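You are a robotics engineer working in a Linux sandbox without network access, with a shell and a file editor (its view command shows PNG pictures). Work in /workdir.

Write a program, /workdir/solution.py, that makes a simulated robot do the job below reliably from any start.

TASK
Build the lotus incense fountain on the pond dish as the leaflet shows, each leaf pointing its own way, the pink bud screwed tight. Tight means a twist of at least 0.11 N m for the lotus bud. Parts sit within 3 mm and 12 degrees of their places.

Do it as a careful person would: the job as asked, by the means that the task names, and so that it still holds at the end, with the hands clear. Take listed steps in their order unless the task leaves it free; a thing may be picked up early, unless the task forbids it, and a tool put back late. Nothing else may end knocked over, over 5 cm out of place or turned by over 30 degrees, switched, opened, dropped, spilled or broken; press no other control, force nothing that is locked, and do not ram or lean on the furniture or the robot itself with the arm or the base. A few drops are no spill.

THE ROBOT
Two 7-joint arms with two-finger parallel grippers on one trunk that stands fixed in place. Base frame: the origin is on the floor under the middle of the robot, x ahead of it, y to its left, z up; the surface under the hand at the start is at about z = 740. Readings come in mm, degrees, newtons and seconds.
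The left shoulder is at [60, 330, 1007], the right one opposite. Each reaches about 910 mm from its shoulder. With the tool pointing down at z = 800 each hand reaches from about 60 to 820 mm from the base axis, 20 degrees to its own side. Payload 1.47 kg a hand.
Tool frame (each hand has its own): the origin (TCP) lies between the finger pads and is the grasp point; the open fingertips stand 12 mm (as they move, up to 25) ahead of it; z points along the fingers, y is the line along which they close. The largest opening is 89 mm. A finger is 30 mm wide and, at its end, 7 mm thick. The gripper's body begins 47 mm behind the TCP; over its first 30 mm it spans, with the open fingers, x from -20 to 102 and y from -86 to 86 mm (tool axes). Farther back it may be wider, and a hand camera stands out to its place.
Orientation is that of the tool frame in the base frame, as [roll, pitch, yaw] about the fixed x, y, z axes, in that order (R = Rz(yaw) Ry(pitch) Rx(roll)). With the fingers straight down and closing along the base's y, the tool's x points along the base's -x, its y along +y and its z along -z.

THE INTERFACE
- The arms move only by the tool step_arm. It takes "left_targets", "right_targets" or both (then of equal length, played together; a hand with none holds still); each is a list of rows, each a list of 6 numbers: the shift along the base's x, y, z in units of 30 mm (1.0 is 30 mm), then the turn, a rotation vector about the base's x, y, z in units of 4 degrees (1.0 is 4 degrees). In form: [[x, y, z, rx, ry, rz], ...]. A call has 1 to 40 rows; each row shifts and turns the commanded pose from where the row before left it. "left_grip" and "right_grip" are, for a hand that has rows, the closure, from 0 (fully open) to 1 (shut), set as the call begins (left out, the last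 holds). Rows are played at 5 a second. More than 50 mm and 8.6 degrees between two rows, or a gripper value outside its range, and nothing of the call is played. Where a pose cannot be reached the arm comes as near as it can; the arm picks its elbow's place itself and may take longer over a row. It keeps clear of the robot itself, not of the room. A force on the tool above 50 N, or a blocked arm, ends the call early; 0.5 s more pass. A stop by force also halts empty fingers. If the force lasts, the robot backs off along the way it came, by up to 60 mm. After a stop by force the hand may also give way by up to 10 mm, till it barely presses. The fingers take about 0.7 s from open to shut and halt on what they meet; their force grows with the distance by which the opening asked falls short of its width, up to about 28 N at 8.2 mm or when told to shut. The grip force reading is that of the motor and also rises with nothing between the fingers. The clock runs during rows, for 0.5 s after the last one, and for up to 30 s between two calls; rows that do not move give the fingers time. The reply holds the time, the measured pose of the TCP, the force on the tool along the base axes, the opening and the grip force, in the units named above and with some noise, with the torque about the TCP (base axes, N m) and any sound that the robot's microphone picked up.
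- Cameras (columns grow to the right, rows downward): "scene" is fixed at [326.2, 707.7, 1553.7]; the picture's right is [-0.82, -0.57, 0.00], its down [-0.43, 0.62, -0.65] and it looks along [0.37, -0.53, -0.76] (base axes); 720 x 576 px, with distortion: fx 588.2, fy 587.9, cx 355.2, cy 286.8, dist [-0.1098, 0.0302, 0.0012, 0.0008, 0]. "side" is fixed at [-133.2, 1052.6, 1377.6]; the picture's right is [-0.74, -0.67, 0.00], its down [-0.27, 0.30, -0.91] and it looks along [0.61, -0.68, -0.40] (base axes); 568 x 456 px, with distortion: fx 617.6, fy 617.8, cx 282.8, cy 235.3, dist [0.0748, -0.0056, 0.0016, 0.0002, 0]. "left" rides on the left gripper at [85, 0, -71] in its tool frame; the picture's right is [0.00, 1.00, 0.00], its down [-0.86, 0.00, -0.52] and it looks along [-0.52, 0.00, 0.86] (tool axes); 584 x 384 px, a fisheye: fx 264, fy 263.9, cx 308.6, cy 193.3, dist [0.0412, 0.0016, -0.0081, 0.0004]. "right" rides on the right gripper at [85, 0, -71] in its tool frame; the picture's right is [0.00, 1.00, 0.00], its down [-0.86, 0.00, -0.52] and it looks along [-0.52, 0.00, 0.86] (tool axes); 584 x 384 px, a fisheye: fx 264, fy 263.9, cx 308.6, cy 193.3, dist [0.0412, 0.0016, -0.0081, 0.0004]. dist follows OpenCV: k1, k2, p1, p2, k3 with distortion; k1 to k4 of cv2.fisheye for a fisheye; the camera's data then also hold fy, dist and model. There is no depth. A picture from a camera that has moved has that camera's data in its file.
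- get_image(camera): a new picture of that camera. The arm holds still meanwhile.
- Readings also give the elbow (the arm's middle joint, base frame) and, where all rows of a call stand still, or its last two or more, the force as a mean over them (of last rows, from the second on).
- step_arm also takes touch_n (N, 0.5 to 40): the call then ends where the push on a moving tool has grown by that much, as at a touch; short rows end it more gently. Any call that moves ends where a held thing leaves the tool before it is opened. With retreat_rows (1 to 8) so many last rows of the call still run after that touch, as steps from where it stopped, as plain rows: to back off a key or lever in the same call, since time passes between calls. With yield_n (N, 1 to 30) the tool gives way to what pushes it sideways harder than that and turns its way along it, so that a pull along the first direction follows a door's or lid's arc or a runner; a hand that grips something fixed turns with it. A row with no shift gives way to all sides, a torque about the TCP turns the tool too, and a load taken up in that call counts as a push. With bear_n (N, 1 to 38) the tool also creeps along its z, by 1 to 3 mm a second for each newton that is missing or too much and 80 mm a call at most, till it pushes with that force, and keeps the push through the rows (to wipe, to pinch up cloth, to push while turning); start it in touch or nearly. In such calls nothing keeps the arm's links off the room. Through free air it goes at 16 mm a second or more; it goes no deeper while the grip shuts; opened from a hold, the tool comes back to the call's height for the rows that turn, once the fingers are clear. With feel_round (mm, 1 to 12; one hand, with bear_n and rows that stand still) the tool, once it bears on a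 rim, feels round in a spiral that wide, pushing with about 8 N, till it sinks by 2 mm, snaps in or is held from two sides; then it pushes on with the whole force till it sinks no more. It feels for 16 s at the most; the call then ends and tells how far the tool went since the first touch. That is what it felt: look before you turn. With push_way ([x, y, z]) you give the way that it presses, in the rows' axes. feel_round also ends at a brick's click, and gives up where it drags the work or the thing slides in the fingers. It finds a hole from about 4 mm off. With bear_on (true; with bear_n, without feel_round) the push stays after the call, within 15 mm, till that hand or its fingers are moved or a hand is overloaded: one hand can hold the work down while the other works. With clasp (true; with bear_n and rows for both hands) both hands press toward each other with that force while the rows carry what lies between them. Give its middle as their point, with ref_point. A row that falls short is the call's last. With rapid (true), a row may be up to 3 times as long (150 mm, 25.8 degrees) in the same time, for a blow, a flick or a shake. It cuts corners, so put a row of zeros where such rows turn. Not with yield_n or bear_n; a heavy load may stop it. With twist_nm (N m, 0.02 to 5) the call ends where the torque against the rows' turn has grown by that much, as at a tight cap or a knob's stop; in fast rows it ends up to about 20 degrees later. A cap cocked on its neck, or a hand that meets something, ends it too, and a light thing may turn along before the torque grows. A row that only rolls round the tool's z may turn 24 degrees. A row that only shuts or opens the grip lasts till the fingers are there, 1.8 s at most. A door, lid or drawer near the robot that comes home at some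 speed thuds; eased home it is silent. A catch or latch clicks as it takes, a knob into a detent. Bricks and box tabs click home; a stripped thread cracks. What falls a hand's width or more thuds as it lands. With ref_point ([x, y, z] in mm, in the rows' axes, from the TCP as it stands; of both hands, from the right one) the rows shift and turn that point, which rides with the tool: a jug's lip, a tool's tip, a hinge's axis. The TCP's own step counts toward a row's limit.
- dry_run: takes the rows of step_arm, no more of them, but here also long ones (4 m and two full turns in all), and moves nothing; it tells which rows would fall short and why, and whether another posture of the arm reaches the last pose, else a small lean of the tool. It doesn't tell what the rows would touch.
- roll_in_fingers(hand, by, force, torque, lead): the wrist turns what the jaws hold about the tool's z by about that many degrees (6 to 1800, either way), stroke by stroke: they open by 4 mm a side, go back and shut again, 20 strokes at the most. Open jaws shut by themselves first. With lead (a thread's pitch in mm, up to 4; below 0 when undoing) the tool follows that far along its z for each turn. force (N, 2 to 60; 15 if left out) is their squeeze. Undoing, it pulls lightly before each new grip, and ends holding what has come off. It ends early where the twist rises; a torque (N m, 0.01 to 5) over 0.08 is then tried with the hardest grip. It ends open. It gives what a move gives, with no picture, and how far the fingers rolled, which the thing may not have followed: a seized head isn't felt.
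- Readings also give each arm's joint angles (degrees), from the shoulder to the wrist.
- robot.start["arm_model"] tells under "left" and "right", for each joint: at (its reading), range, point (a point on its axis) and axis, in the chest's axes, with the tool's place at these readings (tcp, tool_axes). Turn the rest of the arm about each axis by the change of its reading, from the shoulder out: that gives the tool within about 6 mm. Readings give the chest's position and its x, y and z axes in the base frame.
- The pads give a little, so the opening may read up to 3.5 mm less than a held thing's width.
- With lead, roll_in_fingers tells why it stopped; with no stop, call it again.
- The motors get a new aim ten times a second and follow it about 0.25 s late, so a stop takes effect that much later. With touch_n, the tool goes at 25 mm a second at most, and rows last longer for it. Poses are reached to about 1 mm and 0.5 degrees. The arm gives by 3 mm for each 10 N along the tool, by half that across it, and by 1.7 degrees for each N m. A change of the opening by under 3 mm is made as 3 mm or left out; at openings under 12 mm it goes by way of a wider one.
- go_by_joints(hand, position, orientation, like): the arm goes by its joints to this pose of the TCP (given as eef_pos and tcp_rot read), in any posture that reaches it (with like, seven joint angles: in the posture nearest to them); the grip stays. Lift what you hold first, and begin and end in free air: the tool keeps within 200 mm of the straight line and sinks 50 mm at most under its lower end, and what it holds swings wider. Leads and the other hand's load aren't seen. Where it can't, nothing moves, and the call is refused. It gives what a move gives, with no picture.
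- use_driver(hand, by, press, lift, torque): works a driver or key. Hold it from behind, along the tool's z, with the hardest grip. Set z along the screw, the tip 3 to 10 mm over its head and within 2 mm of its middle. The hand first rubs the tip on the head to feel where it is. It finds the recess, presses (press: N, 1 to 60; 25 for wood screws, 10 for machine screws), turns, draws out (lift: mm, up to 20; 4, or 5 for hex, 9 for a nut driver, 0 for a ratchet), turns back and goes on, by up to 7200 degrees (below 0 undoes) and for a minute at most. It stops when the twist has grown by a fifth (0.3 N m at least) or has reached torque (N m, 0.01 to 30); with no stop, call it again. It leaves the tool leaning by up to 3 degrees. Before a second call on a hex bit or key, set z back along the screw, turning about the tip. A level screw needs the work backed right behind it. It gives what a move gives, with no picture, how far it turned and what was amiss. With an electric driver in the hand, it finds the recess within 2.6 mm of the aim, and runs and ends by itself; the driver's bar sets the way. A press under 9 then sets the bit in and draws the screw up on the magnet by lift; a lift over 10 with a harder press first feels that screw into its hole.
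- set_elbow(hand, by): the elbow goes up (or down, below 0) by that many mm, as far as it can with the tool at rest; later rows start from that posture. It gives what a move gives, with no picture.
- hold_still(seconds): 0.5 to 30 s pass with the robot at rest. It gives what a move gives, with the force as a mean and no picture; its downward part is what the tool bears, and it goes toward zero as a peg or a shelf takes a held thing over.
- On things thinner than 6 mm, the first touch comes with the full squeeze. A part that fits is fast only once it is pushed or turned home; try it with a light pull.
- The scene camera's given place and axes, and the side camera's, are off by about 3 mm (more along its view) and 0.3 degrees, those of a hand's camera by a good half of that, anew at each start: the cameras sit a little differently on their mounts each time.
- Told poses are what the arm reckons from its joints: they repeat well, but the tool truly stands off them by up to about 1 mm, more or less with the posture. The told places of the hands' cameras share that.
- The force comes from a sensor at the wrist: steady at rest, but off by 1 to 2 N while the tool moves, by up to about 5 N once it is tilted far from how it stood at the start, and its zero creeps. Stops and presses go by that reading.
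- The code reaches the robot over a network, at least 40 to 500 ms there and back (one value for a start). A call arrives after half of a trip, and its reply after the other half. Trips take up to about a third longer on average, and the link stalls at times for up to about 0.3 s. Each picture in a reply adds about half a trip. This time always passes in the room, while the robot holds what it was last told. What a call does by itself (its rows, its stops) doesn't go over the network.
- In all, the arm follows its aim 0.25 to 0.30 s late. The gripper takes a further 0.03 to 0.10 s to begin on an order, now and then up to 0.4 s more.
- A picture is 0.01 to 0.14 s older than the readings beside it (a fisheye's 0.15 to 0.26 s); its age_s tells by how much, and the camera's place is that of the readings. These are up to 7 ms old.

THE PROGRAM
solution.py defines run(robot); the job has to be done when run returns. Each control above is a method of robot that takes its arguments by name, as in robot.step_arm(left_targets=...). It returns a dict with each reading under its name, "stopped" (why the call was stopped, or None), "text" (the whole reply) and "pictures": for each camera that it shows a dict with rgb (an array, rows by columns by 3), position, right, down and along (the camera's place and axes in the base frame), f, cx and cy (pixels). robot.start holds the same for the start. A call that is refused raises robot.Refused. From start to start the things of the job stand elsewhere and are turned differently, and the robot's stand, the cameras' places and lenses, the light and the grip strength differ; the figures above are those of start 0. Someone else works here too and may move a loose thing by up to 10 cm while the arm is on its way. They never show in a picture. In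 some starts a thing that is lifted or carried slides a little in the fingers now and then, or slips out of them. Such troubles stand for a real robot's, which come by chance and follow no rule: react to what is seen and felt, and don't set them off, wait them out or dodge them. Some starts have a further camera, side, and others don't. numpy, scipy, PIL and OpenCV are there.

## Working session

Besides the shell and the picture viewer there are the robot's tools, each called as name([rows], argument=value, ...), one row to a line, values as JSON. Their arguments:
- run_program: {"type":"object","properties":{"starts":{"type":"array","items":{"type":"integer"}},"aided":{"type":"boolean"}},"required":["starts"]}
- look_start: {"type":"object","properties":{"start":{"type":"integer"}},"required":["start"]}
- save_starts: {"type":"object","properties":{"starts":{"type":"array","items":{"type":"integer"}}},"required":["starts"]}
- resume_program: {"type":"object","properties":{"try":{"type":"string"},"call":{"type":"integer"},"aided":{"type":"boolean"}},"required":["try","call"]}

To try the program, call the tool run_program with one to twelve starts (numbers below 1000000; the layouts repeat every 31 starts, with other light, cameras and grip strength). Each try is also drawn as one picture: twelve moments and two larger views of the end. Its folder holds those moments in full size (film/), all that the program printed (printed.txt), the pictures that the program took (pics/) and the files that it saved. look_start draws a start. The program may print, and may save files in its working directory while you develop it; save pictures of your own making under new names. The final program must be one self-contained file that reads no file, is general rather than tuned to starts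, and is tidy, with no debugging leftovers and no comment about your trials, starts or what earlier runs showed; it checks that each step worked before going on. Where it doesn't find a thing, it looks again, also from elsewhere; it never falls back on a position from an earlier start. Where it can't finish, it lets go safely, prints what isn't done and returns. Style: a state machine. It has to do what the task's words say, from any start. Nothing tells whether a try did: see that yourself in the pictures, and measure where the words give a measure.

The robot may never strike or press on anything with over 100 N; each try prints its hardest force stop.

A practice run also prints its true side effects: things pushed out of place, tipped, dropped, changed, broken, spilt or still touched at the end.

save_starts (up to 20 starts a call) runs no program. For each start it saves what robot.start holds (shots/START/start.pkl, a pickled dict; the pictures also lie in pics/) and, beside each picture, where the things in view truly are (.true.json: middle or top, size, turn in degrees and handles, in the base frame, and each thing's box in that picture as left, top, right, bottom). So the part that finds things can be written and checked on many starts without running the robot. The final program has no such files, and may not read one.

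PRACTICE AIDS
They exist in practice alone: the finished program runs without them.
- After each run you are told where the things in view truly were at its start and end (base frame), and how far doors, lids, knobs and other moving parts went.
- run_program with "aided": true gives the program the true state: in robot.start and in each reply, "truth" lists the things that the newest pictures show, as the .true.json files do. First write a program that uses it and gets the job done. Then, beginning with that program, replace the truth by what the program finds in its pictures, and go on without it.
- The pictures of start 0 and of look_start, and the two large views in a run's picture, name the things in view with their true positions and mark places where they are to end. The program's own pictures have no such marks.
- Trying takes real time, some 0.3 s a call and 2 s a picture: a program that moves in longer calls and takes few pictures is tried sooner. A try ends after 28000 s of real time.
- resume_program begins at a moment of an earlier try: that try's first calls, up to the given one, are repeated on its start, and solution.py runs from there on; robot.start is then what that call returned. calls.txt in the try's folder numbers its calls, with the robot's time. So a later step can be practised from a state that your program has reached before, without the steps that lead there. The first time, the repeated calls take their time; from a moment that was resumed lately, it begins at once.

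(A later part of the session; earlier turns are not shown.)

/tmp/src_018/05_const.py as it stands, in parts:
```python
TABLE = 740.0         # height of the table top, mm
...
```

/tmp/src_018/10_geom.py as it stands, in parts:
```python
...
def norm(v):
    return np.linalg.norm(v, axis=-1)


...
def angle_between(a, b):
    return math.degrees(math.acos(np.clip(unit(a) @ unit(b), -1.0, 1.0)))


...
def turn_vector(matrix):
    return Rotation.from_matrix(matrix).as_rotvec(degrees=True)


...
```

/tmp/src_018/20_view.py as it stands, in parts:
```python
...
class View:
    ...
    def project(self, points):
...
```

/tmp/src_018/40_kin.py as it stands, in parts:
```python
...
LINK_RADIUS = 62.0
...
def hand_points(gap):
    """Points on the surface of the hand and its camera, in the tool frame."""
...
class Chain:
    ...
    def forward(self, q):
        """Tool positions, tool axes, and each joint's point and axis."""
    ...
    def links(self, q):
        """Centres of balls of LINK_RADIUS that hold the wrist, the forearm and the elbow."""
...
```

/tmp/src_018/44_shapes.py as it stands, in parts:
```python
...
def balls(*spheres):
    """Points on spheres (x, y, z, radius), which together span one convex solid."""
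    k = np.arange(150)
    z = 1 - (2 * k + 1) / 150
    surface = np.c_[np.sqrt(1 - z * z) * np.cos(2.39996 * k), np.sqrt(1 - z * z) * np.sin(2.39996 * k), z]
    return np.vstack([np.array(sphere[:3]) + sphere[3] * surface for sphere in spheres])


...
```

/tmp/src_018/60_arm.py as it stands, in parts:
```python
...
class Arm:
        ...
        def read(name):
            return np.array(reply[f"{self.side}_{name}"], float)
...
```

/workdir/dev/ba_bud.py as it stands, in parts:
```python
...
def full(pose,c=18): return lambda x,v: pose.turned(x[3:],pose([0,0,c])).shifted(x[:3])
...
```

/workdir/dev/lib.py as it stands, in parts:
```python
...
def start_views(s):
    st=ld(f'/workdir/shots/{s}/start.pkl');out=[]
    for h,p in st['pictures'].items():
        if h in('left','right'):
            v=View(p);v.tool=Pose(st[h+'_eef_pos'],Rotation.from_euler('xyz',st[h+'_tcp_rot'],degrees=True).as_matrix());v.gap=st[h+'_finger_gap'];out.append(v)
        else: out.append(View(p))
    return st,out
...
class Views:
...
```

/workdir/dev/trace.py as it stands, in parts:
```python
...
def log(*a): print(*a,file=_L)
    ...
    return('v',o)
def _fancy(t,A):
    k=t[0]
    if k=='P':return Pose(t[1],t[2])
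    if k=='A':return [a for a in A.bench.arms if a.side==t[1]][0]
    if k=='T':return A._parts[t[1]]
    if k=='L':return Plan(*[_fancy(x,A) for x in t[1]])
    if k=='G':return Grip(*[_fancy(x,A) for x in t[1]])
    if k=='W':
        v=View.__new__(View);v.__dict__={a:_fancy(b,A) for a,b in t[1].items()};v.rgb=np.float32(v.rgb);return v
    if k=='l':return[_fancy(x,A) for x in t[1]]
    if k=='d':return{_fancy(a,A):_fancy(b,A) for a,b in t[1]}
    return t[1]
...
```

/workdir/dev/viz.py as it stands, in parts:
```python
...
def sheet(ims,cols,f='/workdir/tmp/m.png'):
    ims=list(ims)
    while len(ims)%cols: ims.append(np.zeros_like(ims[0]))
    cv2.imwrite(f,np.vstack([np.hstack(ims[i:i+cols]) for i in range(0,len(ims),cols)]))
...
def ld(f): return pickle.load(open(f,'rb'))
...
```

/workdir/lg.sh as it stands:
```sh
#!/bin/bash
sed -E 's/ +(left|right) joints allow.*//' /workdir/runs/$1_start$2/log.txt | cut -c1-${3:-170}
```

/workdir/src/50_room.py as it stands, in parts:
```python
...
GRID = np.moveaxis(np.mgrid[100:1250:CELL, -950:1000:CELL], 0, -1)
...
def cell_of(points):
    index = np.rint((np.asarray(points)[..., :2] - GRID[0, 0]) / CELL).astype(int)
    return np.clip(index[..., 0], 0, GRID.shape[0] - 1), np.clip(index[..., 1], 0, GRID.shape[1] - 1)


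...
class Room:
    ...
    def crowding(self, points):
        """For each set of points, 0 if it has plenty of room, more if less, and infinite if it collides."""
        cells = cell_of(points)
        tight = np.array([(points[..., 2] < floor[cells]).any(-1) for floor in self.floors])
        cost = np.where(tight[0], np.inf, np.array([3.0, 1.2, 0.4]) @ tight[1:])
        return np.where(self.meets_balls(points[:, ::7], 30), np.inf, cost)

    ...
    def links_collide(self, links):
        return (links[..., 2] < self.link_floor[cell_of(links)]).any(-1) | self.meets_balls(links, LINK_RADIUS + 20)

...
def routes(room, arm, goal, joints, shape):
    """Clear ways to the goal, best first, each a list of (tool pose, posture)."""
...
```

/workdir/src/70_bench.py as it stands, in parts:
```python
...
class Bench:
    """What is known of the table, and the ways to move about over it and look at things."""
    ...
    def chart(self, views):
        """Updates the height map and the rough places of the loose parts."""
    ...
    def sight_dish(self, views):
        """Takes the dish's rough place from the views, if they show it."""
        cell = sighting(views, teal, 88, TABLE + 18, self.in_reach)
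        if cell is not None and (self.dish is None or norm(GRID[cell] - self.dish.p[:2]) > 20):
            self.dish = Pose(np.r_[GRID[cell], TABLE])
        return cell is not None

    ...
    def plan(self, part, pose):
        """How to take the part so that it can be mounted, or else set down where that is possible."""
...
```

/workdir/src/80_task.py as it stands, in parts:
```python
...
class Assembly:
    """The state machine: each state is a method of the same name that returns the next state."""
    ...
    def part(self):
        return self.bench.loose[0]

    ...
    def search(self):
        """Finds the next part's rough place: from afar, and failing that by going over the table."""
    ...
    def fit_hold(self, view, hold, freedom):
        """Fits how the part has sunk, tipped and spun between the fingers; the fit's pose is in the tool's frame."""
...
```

```bash
cd /workdir && ./lg.sh 019 12 190 | awk '/== INSPECT frog/{c++} c==1' | awk 'NR<32 || NR>88' | head -70; ./lg.sh 019 10 200 | head -14
```

```text
== INSPECT frog (after call 39, cpu 22)
   #40 t108 go_b r p [402.2, -135.6, 860.3] F [-0.1, 0.0, 0.1] T [0.01, -0.01, 0.02] gap 88.7 q [ 20   0   0 134  22  54  50] 
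   #41 truth right [415.0, -149.0, 762.0] 9.0 0 [740.0, 784.0]
  recognise [24] frog sup 0.67 [ 415.78 -148.66  740.21] yaw -81.2 tilt 0.0
  plan 3.37 right lean 38 32.8 None
== GRASP frog (after call 41, cpu 23)
   #42 t112 step r targets=2 grip=0.43 p [402.4, -135.5, 860.5] F [0.0, 0.13, 0.03] T [0.0, -0.01, 0.02] gap 50.8 
   #43 t114 go_b r p [419.8, -150.8, 851.7] F [-0.1, 0.4, -0.1] T [0.0, 0.0, 0.05] gap 50.8 q [ 13  17  -1 116  26  76  30] 
   #44 truth right [415.0, -149.0, 762.0] 9.0 0 [740.0, 784.0]
  fit follow_part [25] x [-0.06 -0.15 -0.07  0.24] sup 0.70 [ 415.72 -148.81  740.15] yaw -80.9 tilt 0.0
  fit follow_part [24, 25] x [-0.01 -0.11  0.02  0.01] sup 0.70 [ 415.77 -148.77  740.23] yaw -81.1 tilt 0.0
   #45 t119 step r targets=14 touch_n=6 p [419.8, -150.9, 781.6] F [0.0, 0.5, -0.1] T [-0.01, -0.01, 0.06] gap 50.8 
   #46 truth right [415.0, -149.0, 762.0] 9.0 0 [740.0, 784.0]
  fit follow_part [26] x [ 1.8  -1.47 -0.62  0.72] sup 0.56 [ 417.57 -150.24  739.61] yaw -80.4 tilt 0.0
  fit follow_part [24, 25, 26] x [-0.03 -0.14  0.04  0.1 ] sup 0.67 [ 415.74 -148.9   740.27] yaw -81.0 tilt 0.0
   #47 t121 step r targets=2 grip=0.77 p [419.7, -150.9, 781.5] F [-0.01, 0.48, -0.13] T [-0.02, -0.03, 0.06] gap 33.5 
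   #48 truth right [415.0, -149.0, 762.0] 8.0 0 [740.0, 784.0]
  fit fit_hold [27] x [-0.1   0.84  3.75 -1.07] sup 0.36 [ 417.11 -149.22  738.77] yaw -82.2 tilt 3.8
   #49 t124 step r targets=6 p [419.4, -151.2, 852.2] F [-0.1, 0.5, -0.9] T [-0.02, 0.0, 0.06] gap 33.5 
== CARRY frog (after call 49, cpu 24)
   #50 t127 go_b r p [611.5, -62.8, 866.3] F [0.0, 0.7, -0.6] T [-0.08, 0.02, 0.01] gap 33.5 q [ 27  20   0 117  68  15  94] 
   #51 truth right [615.0, -59.0, 847.0] -93.0 0 [825.0, 869.0]
  fit fit_hold [28] x [-0.07 -1.   -4.17 -1.36] sup 0.58 [614.49 -59.99 825.36] yaw 177.2 tilt 0.5
  fit fit_hold [28] x [-0.14 -0.    0.   -0.  ] sup 0.41 [613.63 -61.08 824.39] yaw 178.5 tilt 3.7
  SLIDE [ 0.01 -0.09  1.  ] [ 0.91 -4.17  1.02]
== MOUNT frog (after call 51, cpu 24)
   #52 t131 step r targets=11 touch_n=6 p [612.3, -62.1, 816.2] F [-0.2, 0.4, -0.7] T [-0.03, -0.01, 0.02] gap 33.5 
   #53 t133 step r targets=4 p [612.5, -62.3, 806.3] F [-0.1, 0.6, -0.5] T [-0.07, 0.0, 0.01] gap 33.5 
   #54 t136 step r targets=10 touch_n=2.5 p [612.6, -61.9, 798.8] F [0.0, 0.3, 0.0] T [-0.03, 0.0, 0.03] gap 33.5 q [ 25  30   1 113  70  13  89] STOP in row 10 (right hand): touch
  lower to 1.0 stopped at 3.0
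   #55 t137 step r targets=1 p [612.4, -62.1, 803.4] F [0.3, 0.4, -0.6] T [-0.04, 0.05, 0.05] gap 33.5 
   #99 t200 step r targets=10 touch_n=2.5 p [617.5, -56.4, 804.7] F [0.4, 0.3, 0.0] T [0.03, 0.0, 0.06] gap 33.5 q [ 26  30   0 112  67  13  93] STOP in row 5 (right hand): touch
  lower to 1.0 stopped at 8.9
   #100 t201 step r targets=1 p [617.4, -56.2, 809.6] F [0.4, 0.3, -0.8] T [-0.02, 0.06, 0.06] gap 33.5 
   #101 t202 step r targets=1 p [607.7, -68.5, 807.9] F [0.2, 0.1, -0.7] T [0.0, 0.04, 0.06] gap 33.5 
   #102 t205 step r targets=12 touch_n=2.5 p [607.6, -67.9, 803.2] F [0.7, 0.4, 0.4] T [-0.05, 0.07, 0.06] gap 33.5 q [ 25  28   1 115  69  13  90] STOP in row 8 (right hand): touch
  lower to 1.0 stopped at 7.4
  SETBACK the frog does not go down
== RECOVER frog (after call 102, cpu 24)
   #103 t207 step r targets=6 p [607.1, -68.8, 866.9] F [0.2, 0.2, -0.8] T [0.01, 0.02, 0.05] gap 33.5 
== SET_ASIDE frog (after call 103, cpu 24)
   #104 t210 go_b r p [229.1, -160.6, 851.1] F [0.1, 0.1, -1.2] T [-0.05, 0.04, -0.03] gap 33.5 q [ 43  -4   3 143  -2  75  -2] 
   #105 truth right [227.0, -163.0, 831.0] 88.0 4 [808.0, 855.0]
  fit fit_hold [29] x [-0.25 -0.01  0.49 -1.11] sup 0.54 [ 228.43 -160.64  808.83] yaw -2.4 tilt 4.6
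  fit fit_hold [29] x [-0.26 -0.   -0.   -0.  ] sup 0.52 [ 228.32 -160.76  808.8 ] yaw -1.3 tilt 4.1
   #106 t215 step r targets=13 touch_n=6 p [229.4, -160.2, 788.5] F [0.3, 0.2, -0.8] T [-0.03, 0.03, -0.03] gap 33.5 
   #107 t218 step r targets=11 touch_n=2.5 p [229.3, -160.4, 777.4] F [0.1, 0.1, -0.5] T [0.01, 0.0, -0.03] gap 33.5 
   #108 t220 step r targets=2 grip=0.5 p [229.3, -160.4, 777.5] F [0.1, 0.11, -0.07] T [0.0, 0.0, -0.03] gap 44.3  heard=crash
   #109 t222 step r targets=7 p [229.2, -160.6, 850.9] F [0.0, 0.3, -0.5] T [-0.06, 0.02, -0.02] gap 44.3 
   #110 t224 step r targets=2 grip=0.0 p [229.2, -160.6, 850.7] F [0.08, 0.16, -0.16] T [-0.04, 0.01, -0.02] gap 88.7 
== MEASURE_DISH frog (after call 110, cpu 25)
   #111 t228 go_b r p [390.2, -319.6, 1050.1] F [0.4, 0.2, -0.3] T [-0.03, 0.05, 0.01] gap 88.7 q [ -1 -29   2 130   1  78 135] 
   #113 truth right [-7905.0, 2447.0, -59978.0] 65.0 10 [-60004.0, -59953.0]
  fit measure_dish [30, 31, 32, 33] x [ 0.96  0.27  0.03 -0.  ] sup 0.63 [661.43 -29.82 739.28] yaw -0.3 tilt 0.0
  fit measure_dish [30, 31, 32, 33] x [-0.04  0.04  0.03 -0.  ] sup 0.63 [661.39 -29.78 739.3 ] yaw -0.3 tilt 0.0
  fit measure_dish [30, 31, 32, 33] x [-0.    0.02  0.03 -0.  ] sup 0.63 [661.39 -29.76 739.33] yaw -0.3 tilt 0.0
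   #116 t238 go_b r p [641.3, -62.8, 922.2] F [0.0, 0.4, -0.5] T [-0.05, 0.0, 0.02] gap 88.7 q [ 20  24   0  97  17  44 130] 
   #117 truth right [-7905.0, 2447.0, -59978.0] 65.0 10 [-60004.0, -59953.0]
   #118 t242 go_b r p [641.7, -62.8, 990.0] F [-0.1, 0.2, -0.4] T [-0.02, -0.02, 0.02] gap 88.7 q [ 21  21   0  90  15  53 133] 
   #119 t248 go_b r p [611.0, -0.9, 989.5] F [0.4, 0.2, -0.1] T [-0.03, 0.05, 0.01] gap 88.7 q [  29   36    1   62    0   81 -118] 
   #120 t249 go_b r p [610.5, -0.3, 888.7] F [0.4, 0.3, -0.4] T [-0.05, 0.04, 0.02] gap 88.7 q [  29   38    2   76   -1   65 -118] 
   #121 truth right [-7905.0, 2447.0, -59978.0] 65.0 10 [-60004.0, -59953.0]
  fit measure_dish [34, 35] x [-0.71 -0.19 -0.1  -0.  ] sup 0.97 [660.68 -29.96 739.23] yaw -0.3 tilt 0.0
   #122 t253 go_b r p [610.4, -0.5, 989.8] F [0.2, 0.1, -0.4] T [-0.03, 0.03, 0.0] gap 88.7 q [  28   36    3   62   -2   81 -118] 
   #123 t259 go_b r p [655.9, -34.8, 977.1] F [0.1, 0.3, 0.0] T [-0.02, 0.04, 0.04] gap 88.7 q [ 26  16   0 109  53  15 113] 
   #124 truth right [-7905.0, 2447.0, -59978.0] 65.0 10 [-60004.0, -59953.0]
   #125 t261 go_b r p [655.4, -34.9, 1059.4] F [0.3, -0.1, -0.3] T [0.05, 0.02, 0.08] gap 88.7 q [ 24  11   0 106  36  24 131] 
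   #126 t267 go_b r p [654.7, -26.8, 976.6] F [0.1, 0.2, -0.3] T [-0.04, 0.02, -0.02] gap 88.7 q [ 36  27   2  89 -53  56 -83] 
   #127 truth right [-7905.0, 2447.0, -59978.0] 65.0 10 [-60004.0, -59953.0]
   #128 t273 go_b r p [660.4, -39.7, 1059.6] F [0.4, 0.5, -0.1] T [-0.07, 0.06, 0.06] gap 88.7 q [ 19  33  -2  60  25  79 104] 
== SURVEY frog (after call 0, cpu 0)
   #1 t7 set_ l by=100 p [383.9, 258.2, 1091.4] F [0.1, 0.0, 0.0] T [0.0, 0.01, 0.0] gap 88.8 q [  40  -30  -20  122  -10   86 -156]  left hand out of reach, approached as far as the arm can=row 1
   #2 t8 set_ r by=100 p [362.2, -148.7, 1089.3] F [0.0, -0.1, 0.3] T [0.02, -0.01, 0.0] gap 88.8 q [  58  -26  -21  120   -9   84 -139]  right hand out of reach, approached as far as the arm can=row 
   #3 t15 go_b l p [389.9, 320.1, 1049.9] F [0.1, 0.0, 0.3] T [0.0, 0.01, -0.01] gap 88.8 q [  0 -29   2 130   0  78 135] 
  SETBACK the arm finds no clear way
== RECOVER frog (after call 3, cpu 7)
   #4 t16 step l targets=2 grip=0.0 p [389.9, 320.1, 1050.0] F [0.1, -0.01, 0.29] T [-0.01, 0.01, 0.0] gap 88.8 
   #5 t17 step l targets=1 p [389.9, 320.1, 1050.0] F [0.09, 0.0, 0.31] T [0.0, 0.02, 0.0] gap 88.8 
   #6 t18 step l targets=2 grip=0.0 p [389.9, 320.1, 1050.0] F [0.1, 0.02, 0.29] T [0.01, 0.03, -0.01] gap 88.8 
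== MEASURE_DISH frog (after call 6, cpu 7)
  SETBACK the arm finds no clear way
== RECOVER frog (after call 6, cpu 7)
   #7 t20 step l targets=2 grip=0.0 p [389.9, 320.1, 1050.0] F [0.07, 0.03, 0.29] T [0.01, 0.0, 0.0] gap 88.8 
   #8 t21 step l targets=1 p [389.9, 320.1, 1050.0] F [0.05, 0.03, 0.29] T [0.02, -0.01, -0.02] gap 88.8 
```

```bash
cd /workdir && ls shots | wc -l; cat dev/t_plan.py; cat > tmp/a.py <<'E'
import sys;sys.path.insert(0,'dev')
from lib import *
class R:
    class Refused(Exception):pass
ims=[]
for s in (12,10,3):
    r=R();r.start,V=start_views(s);b=Bench(r);b.sight_dish(V);b.chart(V)
    v=V[list(r.start['pictures']).index('scene')]
    im=np.uint8(v.rgb).copy()
    for m,c in ((b.tabletop,(0,255,0)),(b.heights>1000,(255,0,0))):
      for cn in cv2.findContours(np.uint8(m),cv2.RETR_LIST,cv2.CHAIN_APPROX_NONE)[0]:
        P=np.c_[GRID[cn[:,0,1],cn[:,0,0]],np.full(len(cn),TABLE)];cv2.polylines(im,[np.int32(v.project(P))],True,c,1)
    for x in (200,300,400,900,1000):
        P=np.array([(x,y,TABLE) for y in range(-800,900,50)]);cv2.polylines(im,[np.int32(v.project(P))],False,(0,0,255),1)
    ims.append(im)
sheet([cv2.resize(i,(640,512)) for i in ims],3)
E
python tmp/a.py
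```

```text
31
from lib import *
import time
NM={'frog':'pond frog','green leaf':'green lotus leaf','yellow leaf':'yellow lotus leaf','white leaf':'white lotus leaf','bud':'lotus bud'}
DISH=json.load(open('/workdir/dev/dish.json'))
class R: pass
for s in map(int,sys.argv[1:]):
    r=R();r.start,V=start_views(s);b=Bench(r);t0=time.time();b.chart(V);T=truth(s)
    for _ in range(3): b.dish=fit_shape(V,sliding(b.dish),BOWL[0],(10,10,.1,.1)).pose
    out=[];errs=[]
    for p in b.loose:
        t=T.get(NM.get(p.name,p.name))
        errs.append(-1 if p.place is None or t is None else int(norm(p.place[:2]-t['centre'][:2])))
    for p in list(b.loose):
        t=T.get(NM.get(p.name,p.name))
        if t is not None:
            c=np.r_[t['centre'][:2],740]
            pose=p.poses_at(c,360,int(t['yaw']+180)%360)[1] if p.name=='bud' else p.poses_at(c,360,int(t['yaw']-90*(p.name=='frog'))%360)[0]
            if 'leaf' in p.name: pose=pose@Pose((-p.radius/8,0,0))
            p.place=np.r_[pose(p.middle)[:2],740]
            try: pl=b.plan(p,pose);out.append('%s%.1f/%d%s'%(pl.arm.side[0],pl.cost,angle_between(pl.grip.tool.axis,-Z)*-np.sign(pl.grip.tool.R[2,0])+.01,'*' if pl.stopover else ''))
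            except Setback as e: out.append('FAIL')
        else: out.append('?')
        b.mounted.append(b.loose.pop(0))
    print(s,b.dish.p[:2].round(),errs,' '.join(out),'%.0fs'%(time.time()-t0),flush=True)
```

View /workdir/tmp/m.png

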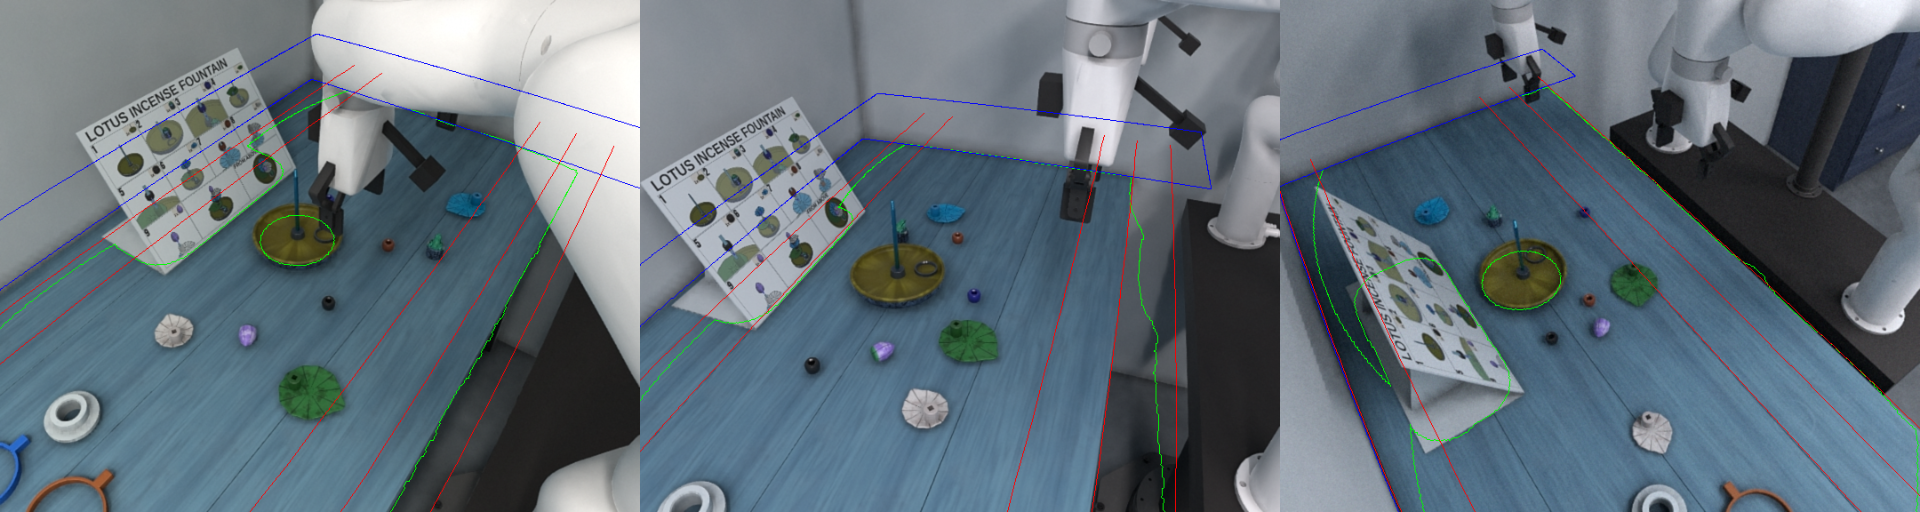

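```bash
cd /workdir && cat >> dev/lib.py <<'E'
def restore(run,s,call):
    import zlib
    src=open('/workdir/dev/trace.py').read();ns=dict(globals());exec(src[src.index('def _fancy'):src.index('_SN={}')],ns)
    D=ld(f'/workdir/runs/{run}_start{s}/snaps.pkl');d=pickle.loads(zlib.decompress(D[call]))
    class R:
        class Refused(Exception):pass
    r=R();r.start=D['start'];A=Assembly(r);A._parts={p.name:p for p in A.bench.loose}
    for o,e in[(A,d['asm']),(A.bench,d['bench'])]+list(zip(A.bench.arms,d['arms']))+[(A._parts[k],v) for k,v in d['parts'].items()]:
        for k,v in e.items(): setattr(o,k,ns['_fancy'](v,A))
    return A
np.set_printoptions(suppress=True,precision=2,linewidth=200)
E
cat > tmp/a.py <<'E'
import sys;sys.path.insert(0,'dev')
from lib import *
A=restore('019',10,6);b=A.bench;arm=b.arms[1]
room=b.room(arm,None,others_parked=False);sh=hand_points(arm.gap)
q=np.linspace(arm.joints,arm.home_joints,12);p,R,_,_=arm.chain.forward(q);L=arm.chain.links(q)
print(arm.joints,arm.home_joints)
print(room.crowding(sh@R.transpose(0,2,1)+p[:,None]),room.links_collide(L))
D=norm(L[:,:,None]-room.balls[:,:3])-room.balls[:,3]-LINK_RADIUS
for d,l in zip(D,L):
    i,j=np.unravel_index(d.argmin(),d.shape);print(d.min().round(),i,l[i],room.balls[j])
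print(A.robot.start['right_joint angles'],A.robot.start['right_eef_pos'])
for s in range(31):
    st=ld(f'shots/{s}/start.pkl');print(s,np.int_(st['left_joint angles']),np.int_(st['left_eef_pos']),np.int_(st['right_joint angles']),np.int_(st['right_eef_pos']))
E
python tmp/a.py
```

```text
[  58.5  -26.4  -21.1  120.1   -9.2   84.9 -139.7] [  1.7  -29.19   0.   130.57  -0.    78.63 136.72]
[0. 0. 0. 0. 0. 0. 0. 0. 0. 0. 0. 0.] [ True  True False False False False False False False False False False]
180.0 4 [ -15.95 -356.43 1303.27] [  60.13 -329.98 1007.     65.  ]
180.0 4 [ -21.75 -350.28 1302.2 ] [  60.13 -329.98 1007.     65.  ]
180.0 4 [ -27.04 -343.39 1301.08] [  60.13 -329.98 1007.     65.  ]
180.0 4 [ -31.72 -335.79 1299.9 ] [  60.13 -329.98 1007.     65.  ]
180.0 4 [ -35.71 -327.55 1298.67] [  60.13 -329.98 1007.     65.  ]
180.0 4 [ -38.96 -318.73 1297.38] [  60.13 -329.98 1007.     65.  ]
180.0 4 [ -41.37 -309.39 1296.03] [  60.13 -329.98 1007.     65.  ]
180.0 4 [ -42.9  -299.61 1294.62] [  60.13 -329.98 1007.     65.  ]
180.0 4 [ -43.49 -289.49 1293.16] [  60.13 -329.98 1007.     65.  ]
171.0 4 [ -43.09 -279.11 1291.64] [   0.    0. 1280.   50.]
160.0 4 [ -41.67 -268.56 1290.07] [   0.    0. 1280.   50.]
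149.0 4 [ -39.2  -257.95 1288.44] [   0.    0. 1280.   50.]
[58.5, -26.4, -21.0, 120.1, -9.2, 84.9, -139.7] [362.2, -148.7, 1089.3]
0 [  85  -35  -47  115  -25   90 -136] [ 412  209 1089] [  25   -3    5  112    0   71 -149] [ 453  -93 1019]
1 [  38  -21  -15  124   -5   75 -155] [ 414  206 1040] [  80  -33  -45  115  -23   89 -138] [ 411 -211 1091]
2 [  38  -16  -13  114   -3   80 -153] [ 427  176 1078] [  79  -32  -46  119  -22   84 -138] [ 414 -205 1065]
3 [  36   -9    3  106    0   82 -140] [ 388   52 1091] [-59 -23  45 123  17  73 159] [ 455 -371 1019]
4 [  63  -38  -35  122  -21   90 -145] [ 379  264 1091] [  31   -6   -2  119    0   66 -150] [ 447 -115  993]
5 [  36  -26  -16  128   -7   76 -157] [ 399  234 1042] [  56  -19  -29  120   -9   76 -149] [ 425 -181 1049]
6 [  38  -18  -15  123   -4   74 -154] [ 422  188 1034] [  79  -35  -44  116  -23   89 -138] [ 407 -219 1091]
7 [  39  -14  -14  122   -3   71 -153] [ 431  166 1020] [  81  -29  -49  125  -22   75 -139] [ 422 -189 1016]
8 [  45  -30  -23  121  -11   86 -154] [ 388  251 1091] [  84  -24  -49  113  -18   83 -139] [ 431 -167 1076]
9 [  38  -19  -15  123   -5   75 -154] [ 417  199 1041] [  53   -9  -24  118   -4   70 -149] [ 443 -132 1014]
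10 [  50  -32  -27  122  -14   87 -152] [ 383  258 1091] [  58  -26  -21  120   -9   84 -139] [ 362 -148 1089]
11 [ 111  -45  -81  101  -45   88 -144] [ 557  302 1015] [  84  -24  -49  115  -18   81 -139] [ 431 -166 1061]
12 [  41  -11  -13  114   -2   76 -151] [ 439  145 1054] [  84  -26  -50  118  -20   79 -138] [ 429 -172 1045]
13 [  75  -46  -52  123  -34   88 -146] [ 424  324 1044] [  45  -15   -8  113   -2   81 -141] [ 380  -93 1083]
14 [-56 -27  44 126  19  74 159] [ 442  351 1015] [  21    1    8  102    0   75 -149] [ 482  -83 1043]
15 [  39  -14  -14  123   -3   70 -153] [ 429  170 1018] [  82  -24  -51  125  -20   71 -139] [ 429 -172 1000]
16 [  14    0    4  114    0   65 -160] [505 172 983] [  75  -41  -41  121  -26   91 -139] [ 388 -251 1086]
17 [  40   -8  -12  121   -2   66 -151] [443 134 993] [-64 -38  47 122  27  85 154] [ 424 -324 1055]
18 [  39  -13  -13  120   -3   73 -152] [ 433  162 1032] [  55  -10  -26  114   -4   75 -148] [ 442 -134 1047]
19 [  54  -19  -16  115   -5   83 -140] [ 374  115 1090] [  98  -40  -58  111  -34   92 -133] [ 448 -221 1078]
20 [  39  -11  -13  122   -2   68 -152] [ 437  149 1005] [  88  -43  -52  114  -33   94 -137] [ 431 -263 1088]
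21 [-39 -14  -3 125   0  69 137] [ 353  603 1008] [ -63   33   92  105  -33   78 -143] [ 542 -226  999]
22 [  44  -17   -7  116   -2   80 -142] [ 377  105 1075] [  77  -35  -47  127  -25   79 -138] [ 408 -218 1025]
23 [  39  -14  -13  116   -3   78 -153] [ 432  165 1061] [  83  -20  -50  120  -16   73 -141] [ 436 -153 1020]
24 [  74  -42  -50  120  -31   89 -148] [ 427  319 1063] [  60  -10  -30  119   -5   69 -148] [ 443 -135 1009]
25 [-78 -26  56 114  22  81 151] [ 471  394 1058] [  36  -12    1  115    0   76 -141] [ 386  -70 1053]
26 [  40  -12  -13  117   -2   74 -152] [ 437  152 1042] [  77  -37  -43  120  -24   89 -139] [ 400 -232 1082]
27 [  79  -38  -47  116  -27   91 -141] [ 417  261 1090] [  86  -21  -52  115  -16   78 -139] [ 438 -149 1050]
28 [  40  -12  -13  114   -3   78 -152] [ 436  153 1064] [  80  -30  -48  124  -23   78 -138] [ 419 -197 1029]
29 [  93  -27  -69  120  -26   71 -144] [482 230 988] [  83  -21  -50  120  -17   74 -140] [ 434 -158 1023]
30 [  58  -26  -32  125  -14   77 -148] [ 410  215 1039] [  83  -21  -50  118  -16   75 -140] [ 436 -156 1032]
```

```bash
cd /workdir && cat > tmp/a.py <<'E'
import sys;sys.path.insert(0,'dev')
from lib import *
A=restore('019',10,6);b=A.bench;arm=b.arms[1]
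room=b.room(arm,None,others_parked=False);sh=hand_points(arm.gap)
L=arm.chain.links(arm.joints[None])[0]
print(np.c_[L,room.link_floor[cell_of(L)]])
print(GRID[...,1][(b.heights>1000)&(GRID[...,0]<500)].max())
class R:
    class Refused(Exception):pass
for s in range(31):
    r=R();r.start,V=start_views(s);b=Bench(r);b.sight_dish(V);b.chart(V);o=[]
    for arm in sorted(b.arms,key=lambda a:-a.pose.p[2]):
        room=b.room(arm,None,others_parked=False)
        o.append((arm.side[0],len(routes(room,arm,arm.home,arm.home_joints,hand_points(89))),int(arm.chain.links(arm.joints[None])[0][:,1].min())))
        arm.joints=arm.home_joints
    W=b.heights>1000
    print(s,b.dish.p[:2],'wall y',GRID[...,1][W&(GRID[...,0]<500)].max(initial=-999),'x',GRID[...,0][W&(GRID[...,1]>0)].min(initial=9999),'near',np.percentile(GRID[...,0][b.tabletop],.3),o)
E
python tmp/a.py
```

```text
[[ 362.53 -148.83 1294.55  802.  ]
 [ 362.61 -148.82 1344.55  802.  ]
 [  78.14 -470.75 1279.26 2765.  ]
 [ 304.45 -243.98 1339.11  802.  ]
 [ -15.95 -356.43 1303.27  802.  ]
 [ 259.18 -190.59 1339.17  802.  ]
 [ 304.6  -197.96 1336.43  802.  ]
 [ 268.14 -228.88 1340.76  802.  ]
 [ 231.68 -259.8  1345.1   802.  ]
 [ 195.22 -290.72 1349.43  802.  ]
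 [ 158.77 -321.64 1353.77  802.  ]
 [ 122.31 -352.56 1358.1   802.  ]
 [  85.85 -383.48 1362.43  802.  ]
 [  49.39 -414.39 1366.77  802.  ]]
-537.5
0 [672.5  65. ] wall y -557.5 x 1060.0 near 237.5 [('l', 11, 209), ('r', 11, -375)]
1 [602.5 -37.5] wall y -640.0 x 997.5 near 147.59 [('r', 11, -517), ('l', 11, 206)]
2 [675.  15.] wall y -600.0 x 1052.5 near 240.0 [('l', 11, 177), ('r', 11, -515)]
3 [ 607.5 -120. ] wall y -740.0 x 1002.5 near 205.0 [('l', 11, 52), ('r', 11, -370)]
4 [597.5  12.5] wall y -592.5 x 997.5 near 202.5 [('l', 11, 264), ('r', 11, -386)]
5 [725.  70.] wall y -547.5 x 1110.0 near 292.5 [('r', 11, -453), ('l', 11, 234)]
6 [600.   17.5] wall y -585.0 x 995.0 near 115.0 [('r', 0, -524), ('l', 11, 188)]
7 [615.  20.] wall y -600.0 x 1002.5 near 192.5 [('l', 11, 166), ('r', 11, -504)]
8 [602.5  65. ] wall y -547.5 x 1005.0 near 112.5 [('l', 11, 251), ('r', 7, -478)]
9 [620.  55.] wall y -560.0 x 997.5 near 200.0 [('l', 11, 198), ('r', 11, -409)]
10 [727.5  72.5] wall y -537.5 x 1097.5 near 192.5 [('l', 11, 258), ('r', 0, -470)]
11 [717.5  22.5] wall y -597.5 x 1092.5 near 245.0 [('r', 11, -479), ('l', 11, 302)]
12 [677.5 -40. ] wall y -645.0 x 1055.0 near 250.0 [('l', 11, 145), ('r', 11, -487)]
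13 [730. 120.] wall y -502.5 x 1105.0 near 287.5 [('r', 11, -415), ('l', 11, 324)]
14 [717.5 127.5] wall y -490.0 x 1100.0 near 192.5 [('r', 11, -364), ('l', 11, 158)]
15 [600. -35.] wall y -642.5 x 1000.0 near 180.0 [('l', 11, 170), ('r', 11, -485)]
16 [650.  -92.5] wall y -692.5 x 1047.5 near 247.5 [('r', 11, -548), ('l', 11, 172)]
17 [680.  -97.5] wall y -715.0 x 1067.5 near 195.0 [('r', 0, -324), ('l', 11, 134)]
18 [597.5  67.5] wall y -540.0 x 997.5 near 115.0 [('r', 11, -414), ('l', 11, 162)]
19 [655.  10.] wall y -592.5 x 1052.5 near 245.0 [('l', 11, 115), ('r', 0, -533)]
20 [617.5 -92.5] wall y -715.0 x 1007.5 near 180.0 [('r', 11, -552), ('l', 11, 150)]
21 [665.  -37.5] wall y -647.5 x 1047.5 near 237.5 [('l', 11, 261), ('r', 11, -502)]
22 [660.  -92.5] wall y -697.5 x 1055.0 near 190.0 [('l', 11, 105), ('r', 11, -530)]
23 [610. -45.] wall y -650.0 x 1005.0 near 112.5 [('l', 11, 165), ('r', 11, -464)]
24 [625. 115.] wall y -492.5 x 1005.0 near 182.5 [('l', 11, 319), ('r', 7, -417)]
25 [620.   57.5] wall y -565.0 x 1005.0 near 190.0 [('l', 11, 155), ('r', 11, -393)]
26 [770.   32.5] wall y -592.5 x 1150.0 near 345.0 [('r', 0, -534), ('l', 11, 151)]
27 [727.5  70. ] wall y -540.0 x 1100.0 near 185.0 [('l', 11, 261), ('r', 7, -464)]
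28 [605.  -92.5] wall y -697.5 x 997.5 near 190.0 [('l', 11, 154), ('r', 11, -511)]
29 [620. -40.] wall y -652.5 x 997.5 near 200.0 [('r', 11, -470), ('l', 11, 230)]
30 [610.  55.] wall y -565.0 x 1002.5 near 190.0 [('l', 11, 215), ('r', 11, -467)]
```

```bash
cd /workdir && cat > dev/t_hold.py <<'E'
from lib import *
import re
def cases(pat):
  for f in sorted(glob.glob(pat)):
    run,s=re.search(r'(\d+)_start(\d+)',f).groups();L=open(f).read().split('\n');V=None
    for i,l in enumerate(L):
        m=re.match(r'== CARRY .*call (\d+)',l)
        if not m: continue
        for j in range(i+1,min(i+8,len(L))):
            k=re.match(r'  fit (fit_hold|follow_slide) \[(\d+)\]',L[j])
            if k and 'truth' in L[j-1]:
                V=V or Views(run,s);t=re.search(r'(\[.*?\]) (\S+) (\S+) (\[.*?\])',L[j-1])
                try: A=restore(run,s,int(m[1]))
                except Exception as e: break
                yield run,s,A,V[int(k[2])],[eval(x) for x in t.groups()];break
if __name__=='__main__':
  for run,s,A,v,t in cases('/workdir/runs/01[1279]*/log.txt'):
    p=v.tool@A.hold;f=A.fit_hold(v,A.hold,1.0);f0=A.fit_hold(v,A.hold,.003);c=A.plan.grip.centre
    r=turn_vector(f.pose.R@A.hold.R.T);zc=p(A.part.shape.points)[:,2]
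    print(run,s,A.part.name[:8],'lean%.0f'%angle_between(A.plan.grip.tool.axis,-Z),'true sink %.1f tilt %d'%((zc.min()+zc.max()-sum(t[3]))/2,t[2]),'| fit %.1f pitch %.1f spin %.1f sup %.2f/%.2f'%(-(v.tool.R@(f.pose(c)-A.hold(c)))[2],r[1],r@A.hold.axis,f.support,f0.support))
E
python dev/t_hold.py | awk '{ if ($0 ~ /tilt [2-9]/ || NR%3==0) print }'; python dev/t_hold.py > tmp/h.txt; wc -l tmp/h.txt
```

```text
011 3 green le lean38 true sink 0.2 tilt 0 | fit -0.1 pitch 0.0 spin 1.4 sup 0.83/0.82
011 3 blue bea lean38 true sink 1.5 tilt 0 | fit 0.4 pitch 1.2 spin 0.0 sup 0.90/0.71
011 4 red bead lean38 true sink 0.7 tilt 0 | fit 0.1 pitch 0.0 spin 0.1 sup 0.95/0.95
011 4 yellow l lean38 true sink 0.1 tilt 0 | fit -0.2 pitch -0.5 spin 1.6 sup 0.81/0.75
011 5 frog lean38 true sink 2.9 tilt 0 | fit -0.7 pitch -3.2 spin 0.2 sup 0.67/0.58
011 5 red bead lean38 true sink 1.1 tilt 2 | fit 0.5 pitch -0.8 spin 0.0 sup 0.94/0.64
012 11 red bead lean38 true sink 1.0 tilt 0 | fit 0.5 pitch 1.9 spin 0.0 sup 0.89/0.77
012 11 green le lean38 true sink 2.6 tilt 3 | fit 0.8 pitch 3.1 spin 0.9 sup 0.80/0.57
012 11 yellow l lean38 true sink 0.1 tilt 0 | fit -0.3 pitch -0.4 spin -3.1 sup 0.83/0.68
012 11 bud lean90 true sink 0.9 tilt 1 | fit 1.0 pitch 1.2 spin 0.0 sup 1.00/0.36
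012 3 green le lean38 true sink 0.8 tilt 0 | fit 0.2 pitch -0.2 spin 0.3 sup 0.76/0.74
012 3 blue bea lean38 true sink 0.9 tilt 0 | fit 1.2 pitch 7.9 spin -0.0 sup 0.79/0.89
012 5 frog lean38 true sink 2.1 tilt 0 | fit -0.4 pitch -1.1 spin -0.4 sup 0.68/0.66
012 5 green le lean38 true sink 1.7 tilt 2 | fit 0.8 pitch 1.4 spin 0.6 sup 0.82/0.68
012 5 black be lean38 true sink 0.7 tilt 0 | fit 0.0 pitch 1.3 spin 0.1 sup 0.90/0.90
012 8 frog lean18 true sink 1.3 tilt 0 | fit -0.4 pitch -0.3 spin -0.7 sup 0.72/0.64
012 8 black be lean38 true sink -0.5 tilt 2 | fit -0.5 pitch 2.2 spin -0.0 sup 0.88/0.46
017 1 red bead lean38 true sink 0.3 tilt 0 | fit -0.2 pitch 1.2 spin 0.0 sup 0.91/0.88
017 1 yellow l lean38 true sink -0.0 tilt 0 | fit -0.6 pitch -1.0 spin -1.2 sup 0.92/0.72
017 1 bud lean50 true sink 0.5 tilt 1 | fit 0.9 pitch -1.6 spin 0.1 sup 0.97/0.98
017 24 green le lean38 true sink -0.3 tilt 0 | fit -0.2 pitch 0.2 spin -0.1 sup 0.91/0.79
017 24 yellow l lean38 true sink 0.7 tilt 2 | fit -0.2 pitch 1.2 spin -5.0 sup 0.82/0.41
017 24 blue bea lean38 true sink -0.3 tilt 0 | fit -0.2 pitch 1.2 spin -0.1 sup 0.92/0.87
017 24 bud lean65 true sink -0.3 tilt 4 | fit 2.5 pitch 1.7 spin -0.1 sup 0.92/0.32
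017 5 red bead lean38 true sink 1.4 tilt 0 | fit 0.2 pitch 1.5 spin -0.1 sup 0.98/0.94
017 5 blue bea lean38 true sink 0.9 tilt 0 | fit 0.2 pitch 1.4 spin -0.0 sup 0.95/0.87
017 5 white le lean18 true sink 2.2 tilt 2 | fit 0.3 pitch 4.2 spin -2.2 sup 0.88/0.63
017 5 bud lean50 true sink 0.6 tilt 5 | fit 4.3 pitch 11.6 spin 0.0 sup 0.60/0.22
017 8 frog lean18 true sink 2.1 tilt 3 | fit 0.8 pitch -1.4 spin 0.2 sup 0.64/0.39
017 8 black be lean38 true sink -0.3 tilt 0 | fit -0.7 pitch 1.4 spin -0.1 sup 0.95/0.32
017 8 yellow l lean38 true sink 5.3 tilt 3 | fit 4.2 pitch 2.6 spin 0.9 sup 0.80/0.30
017 8 white le lean38 true sink 0.4 tilt 3 | fit -0.6 pitch 2.6 spin -1.9 sup 0.77/0.54
019 12 frog lean38 true sink 0.7 tilt 0 | fit -0.4 pitch -2.2 spin -0.1 sup 0.56/0.51
019 13 green le lean38 true sink 1.0 tilt 0 | fit -0.0 pitch -0.2 spin 1.7 sup 0.75/0.75
019 13 blue bea lean38 true sink -0.8 tilt 0 | fit -2.9 pitch -0.8 spin -0.0 sup 0.76/0.34
019 2 red bead lean38 true sink 0.4 tilt 0 | fit 0.4 pitch 1.3 spin -0.1 sup 0.95/0.76
019 2 blue bea lean38 true sink 0.3 tilt 0 | fit 0.3 pitch 1.1 spin 0.1 sup 0.75/0.75
019 6 frog lean18 true sink 1.4 tilt 0 | fit 0.5 pitch -2.8 spin -3.0 sup 0.70/0.52
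019 6 black be lean38 true sink 0.7 tilt 0 | fit 0.5 pitch 2.3 spin 0.0 sup 0.88/0.77
019 6 blue bea lean38 true sink 1.3 tilt 5 | fit 0.7 pitch -2.6 spin -0.1 sup 0.78/0.54
019 6 white le lean38 true sink 1.7 tilt 2 | fit 0.9 pitch 1.6 spin 0.8 sup 0.60/0.29
019 9 red bead lean38 true sink 0.4 tilt 0 | fit -0.0 pitch 1.3 spin 0.0 sup 0.97/0.95
019 9 yellow l lean38 true sink 0.5 tilt 0 | fit -0.4 pitch -1.2 spin -0.7 sup 0.84/0.79
104 tmp/h.txt
```

```bash
cd /workdir && awk '{for(i=1;i<=NF;i++) if($i=="tilt") t=$(i+1); else if($i=="pitch") p=$(i+1); else if($i=="fit") f=$(i+1); else if($i=="sink") s=$(i+1); else if($i=="spin") n=$(i+1); if (t>=3||p>3||p<-3||f>1.5||f<-1.5||s>3||n>3||n<-3) print}' tmp/h.txt; ./lg.sh 019 9 150 | awk '/== CARRY white leaf/{c++} c==1' | grep -v "^   #.* \(step\|go_b\)" | head -16
```

```text
011 3 frog lean18 true sink 1.5 tilt 0 | fit -0.4 pitch -3.2 spin 0.7 sup 0.64/0.54
011 3 red bead lean38 true sink 1.1 tilt 0 | fit 0.8 pitch 7.4 spin 0.1 sup 0.82/0.86
011 4 frog lean18 true sink 0.5 tilt 0 | fit -1.0 pitch -4.3 spin 0.7 sup 0.67/0.50
011 5 frog lean38 true sink 2.9 tilt 0 | fit -0.7 pitch -3.2 spin 0.2 sup 0.67/0.58
012 11 green le lean38 true sink 2.6 tilt 3 | fit 0.8 pitch 3.1 spin 0.9 sup 0.80/0.57
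012 11 black be lean38 true sink -0.6 tilt 0 | fit -1.7 pitch 0.8 spin -0.1 sup 0.92/0.27
012 11 yellow l lean38 true sink 0.1 tilt 0 | fit -0.3 pitch -0.4 spin -3.1 sup 0.83/0.68
012 3 frog lean18 true sink 1.6 tilt 0 | fit -0.5 pitch -3.9 spin 0.9 sup 0.68/0.53
012 3 blue bea lean38 true sink 0.9 tilt 0 | fit 1.2 pitch 7.9 spin -0.0 sup 0.79/0.89
012 5 blue bea lean38 true sink 4.1 tilt 1 | fit 3.4 pitch 1.9 spin -0.1 sup 0.94/0.34
012 5 bud lean50 true sink 0.0 tilt 1 | fit 1.6 pitch 3.8 spin 0.2 sup 0.95/0.74
012 8 red bead lean38 true sink -0.2 tilt 0 | fit 0.5 pitch 7.7 spin -0.0 sup 0.76/0.48
017 24 yellow l lean38 true sink 0.7 tilt 2 | fit -0.2 pitch 1.2 spin -5.0 sup 0.82/0.41
017 24 bud lean65 true sink -0.3 tilt 4 | fit 2.5 pitch 1.7 spin -0.1 sup 0.92/0.32
017 5 white le lean18 true sink 2.2 tilt 2 | fit 0.3 pitch 4.2 spin -2.2 sup 0.88/0.63
017 5 bud lean50 true sink 0.6 tilt 5 | fit 4.3 pitch 11.6 spin 0.0 sup 0.60/0.22
017 8 frog lean18 true sink 2.1 tilt 3 | fit 0.8 pitch -1.4 spin 0.2 sup 0.64/0.39
017 8 yellow l lean38 true sink 5.3 tilt 3 | fit 4.2 pitch 2.6 spin 0.9 sup 0.80/0.30
017 8 blue bea lean38 true sink 1.1 tilt 0 | fit -0.2 pitch -3.1 spin -0.1 sup 0.86/0.85
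017 8 white le lean38 true sink 0.4 tilt 3 | fit -0.6 pitch 2.6 spin -1.9 sup 0.77/0.54
017 8 bud lean65 true sink 1.2 tilt 1 | fit 1.7 pitch -0.6 spin -0.1 sup 0.97/0.48
019 13 blue bea lean38 true sink -0.8 tilt 0 | fit -2.9 pitch -0.8 spin -0.0 sup 0.76/0.34
019 6 green le lean38 true sink 0.7 tilt 1 | fit 0.7 pitch 1.4 spin 3.3 sup 0.78/0.34
019 6 blue bea lean38 true sink 1.3 tilt 5 | fit 0.7 pitch -2.6 spin -0.1 sup 0.78/0.54
== CARRY white leaf (after call 270, cpu 64)
   REFUSED go_by_joints it found no way there; nothing moved {'hand': 'left', 'position': array([ 635.6,  171.5, 1016.5]), 'orientation': array([178.3
   #276 truth left [610.0, 47.0, 955.0] -91.0 0 [941.0, 969.0]
  fit fit_hold [101] x [ 0.02  0.55 -0.19 -0.13] sup 0.74 [610.12  69.35 941.43] yaw -91.6 tilt 0.2
  fit fit_hold [101] x [ 0.  0.  0. -0.] sup 0.69 [610.09  69.42 941.97] yaw -91.5 tilt 0.0
== MOUNT white leaf (after call 276, cpu 65)
  lower to -5.0 stopped at 1.1
== VERIFY white leaf (after call 285, cpu 65)
   #288 truth left [610.0, 48.0, 889.0] -91.0 2 [873.0, 904.0]
   #291 truth left [610.0, 48.0, 889.0] -91.0 2 [873.0, 904.0]
  fit verify [102, 103] x [ 0.43 -0.26  0.95 -2.37] sup 0.85 [610.58  69.14 875.34] yaw -92.7 tilt 0.0
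  fit verify [102, 103] x [-0.23 -0.31 -0.1  -0.  ] sup 0.95 [609.92  69.09 739.29] yaw -0.3 tilt 0.0
== SEARCH bud (after call 291, cpu 66)
   #293 truth left [510.0, 239.0, 754.0] -43.0 89 [740.0, 769.0]
== INSPECT bud (after call 296, cpu 67)
   #298 truth left [510.0, 239.0, 754.0] -43.0 89 [740.0, 769.0]
```

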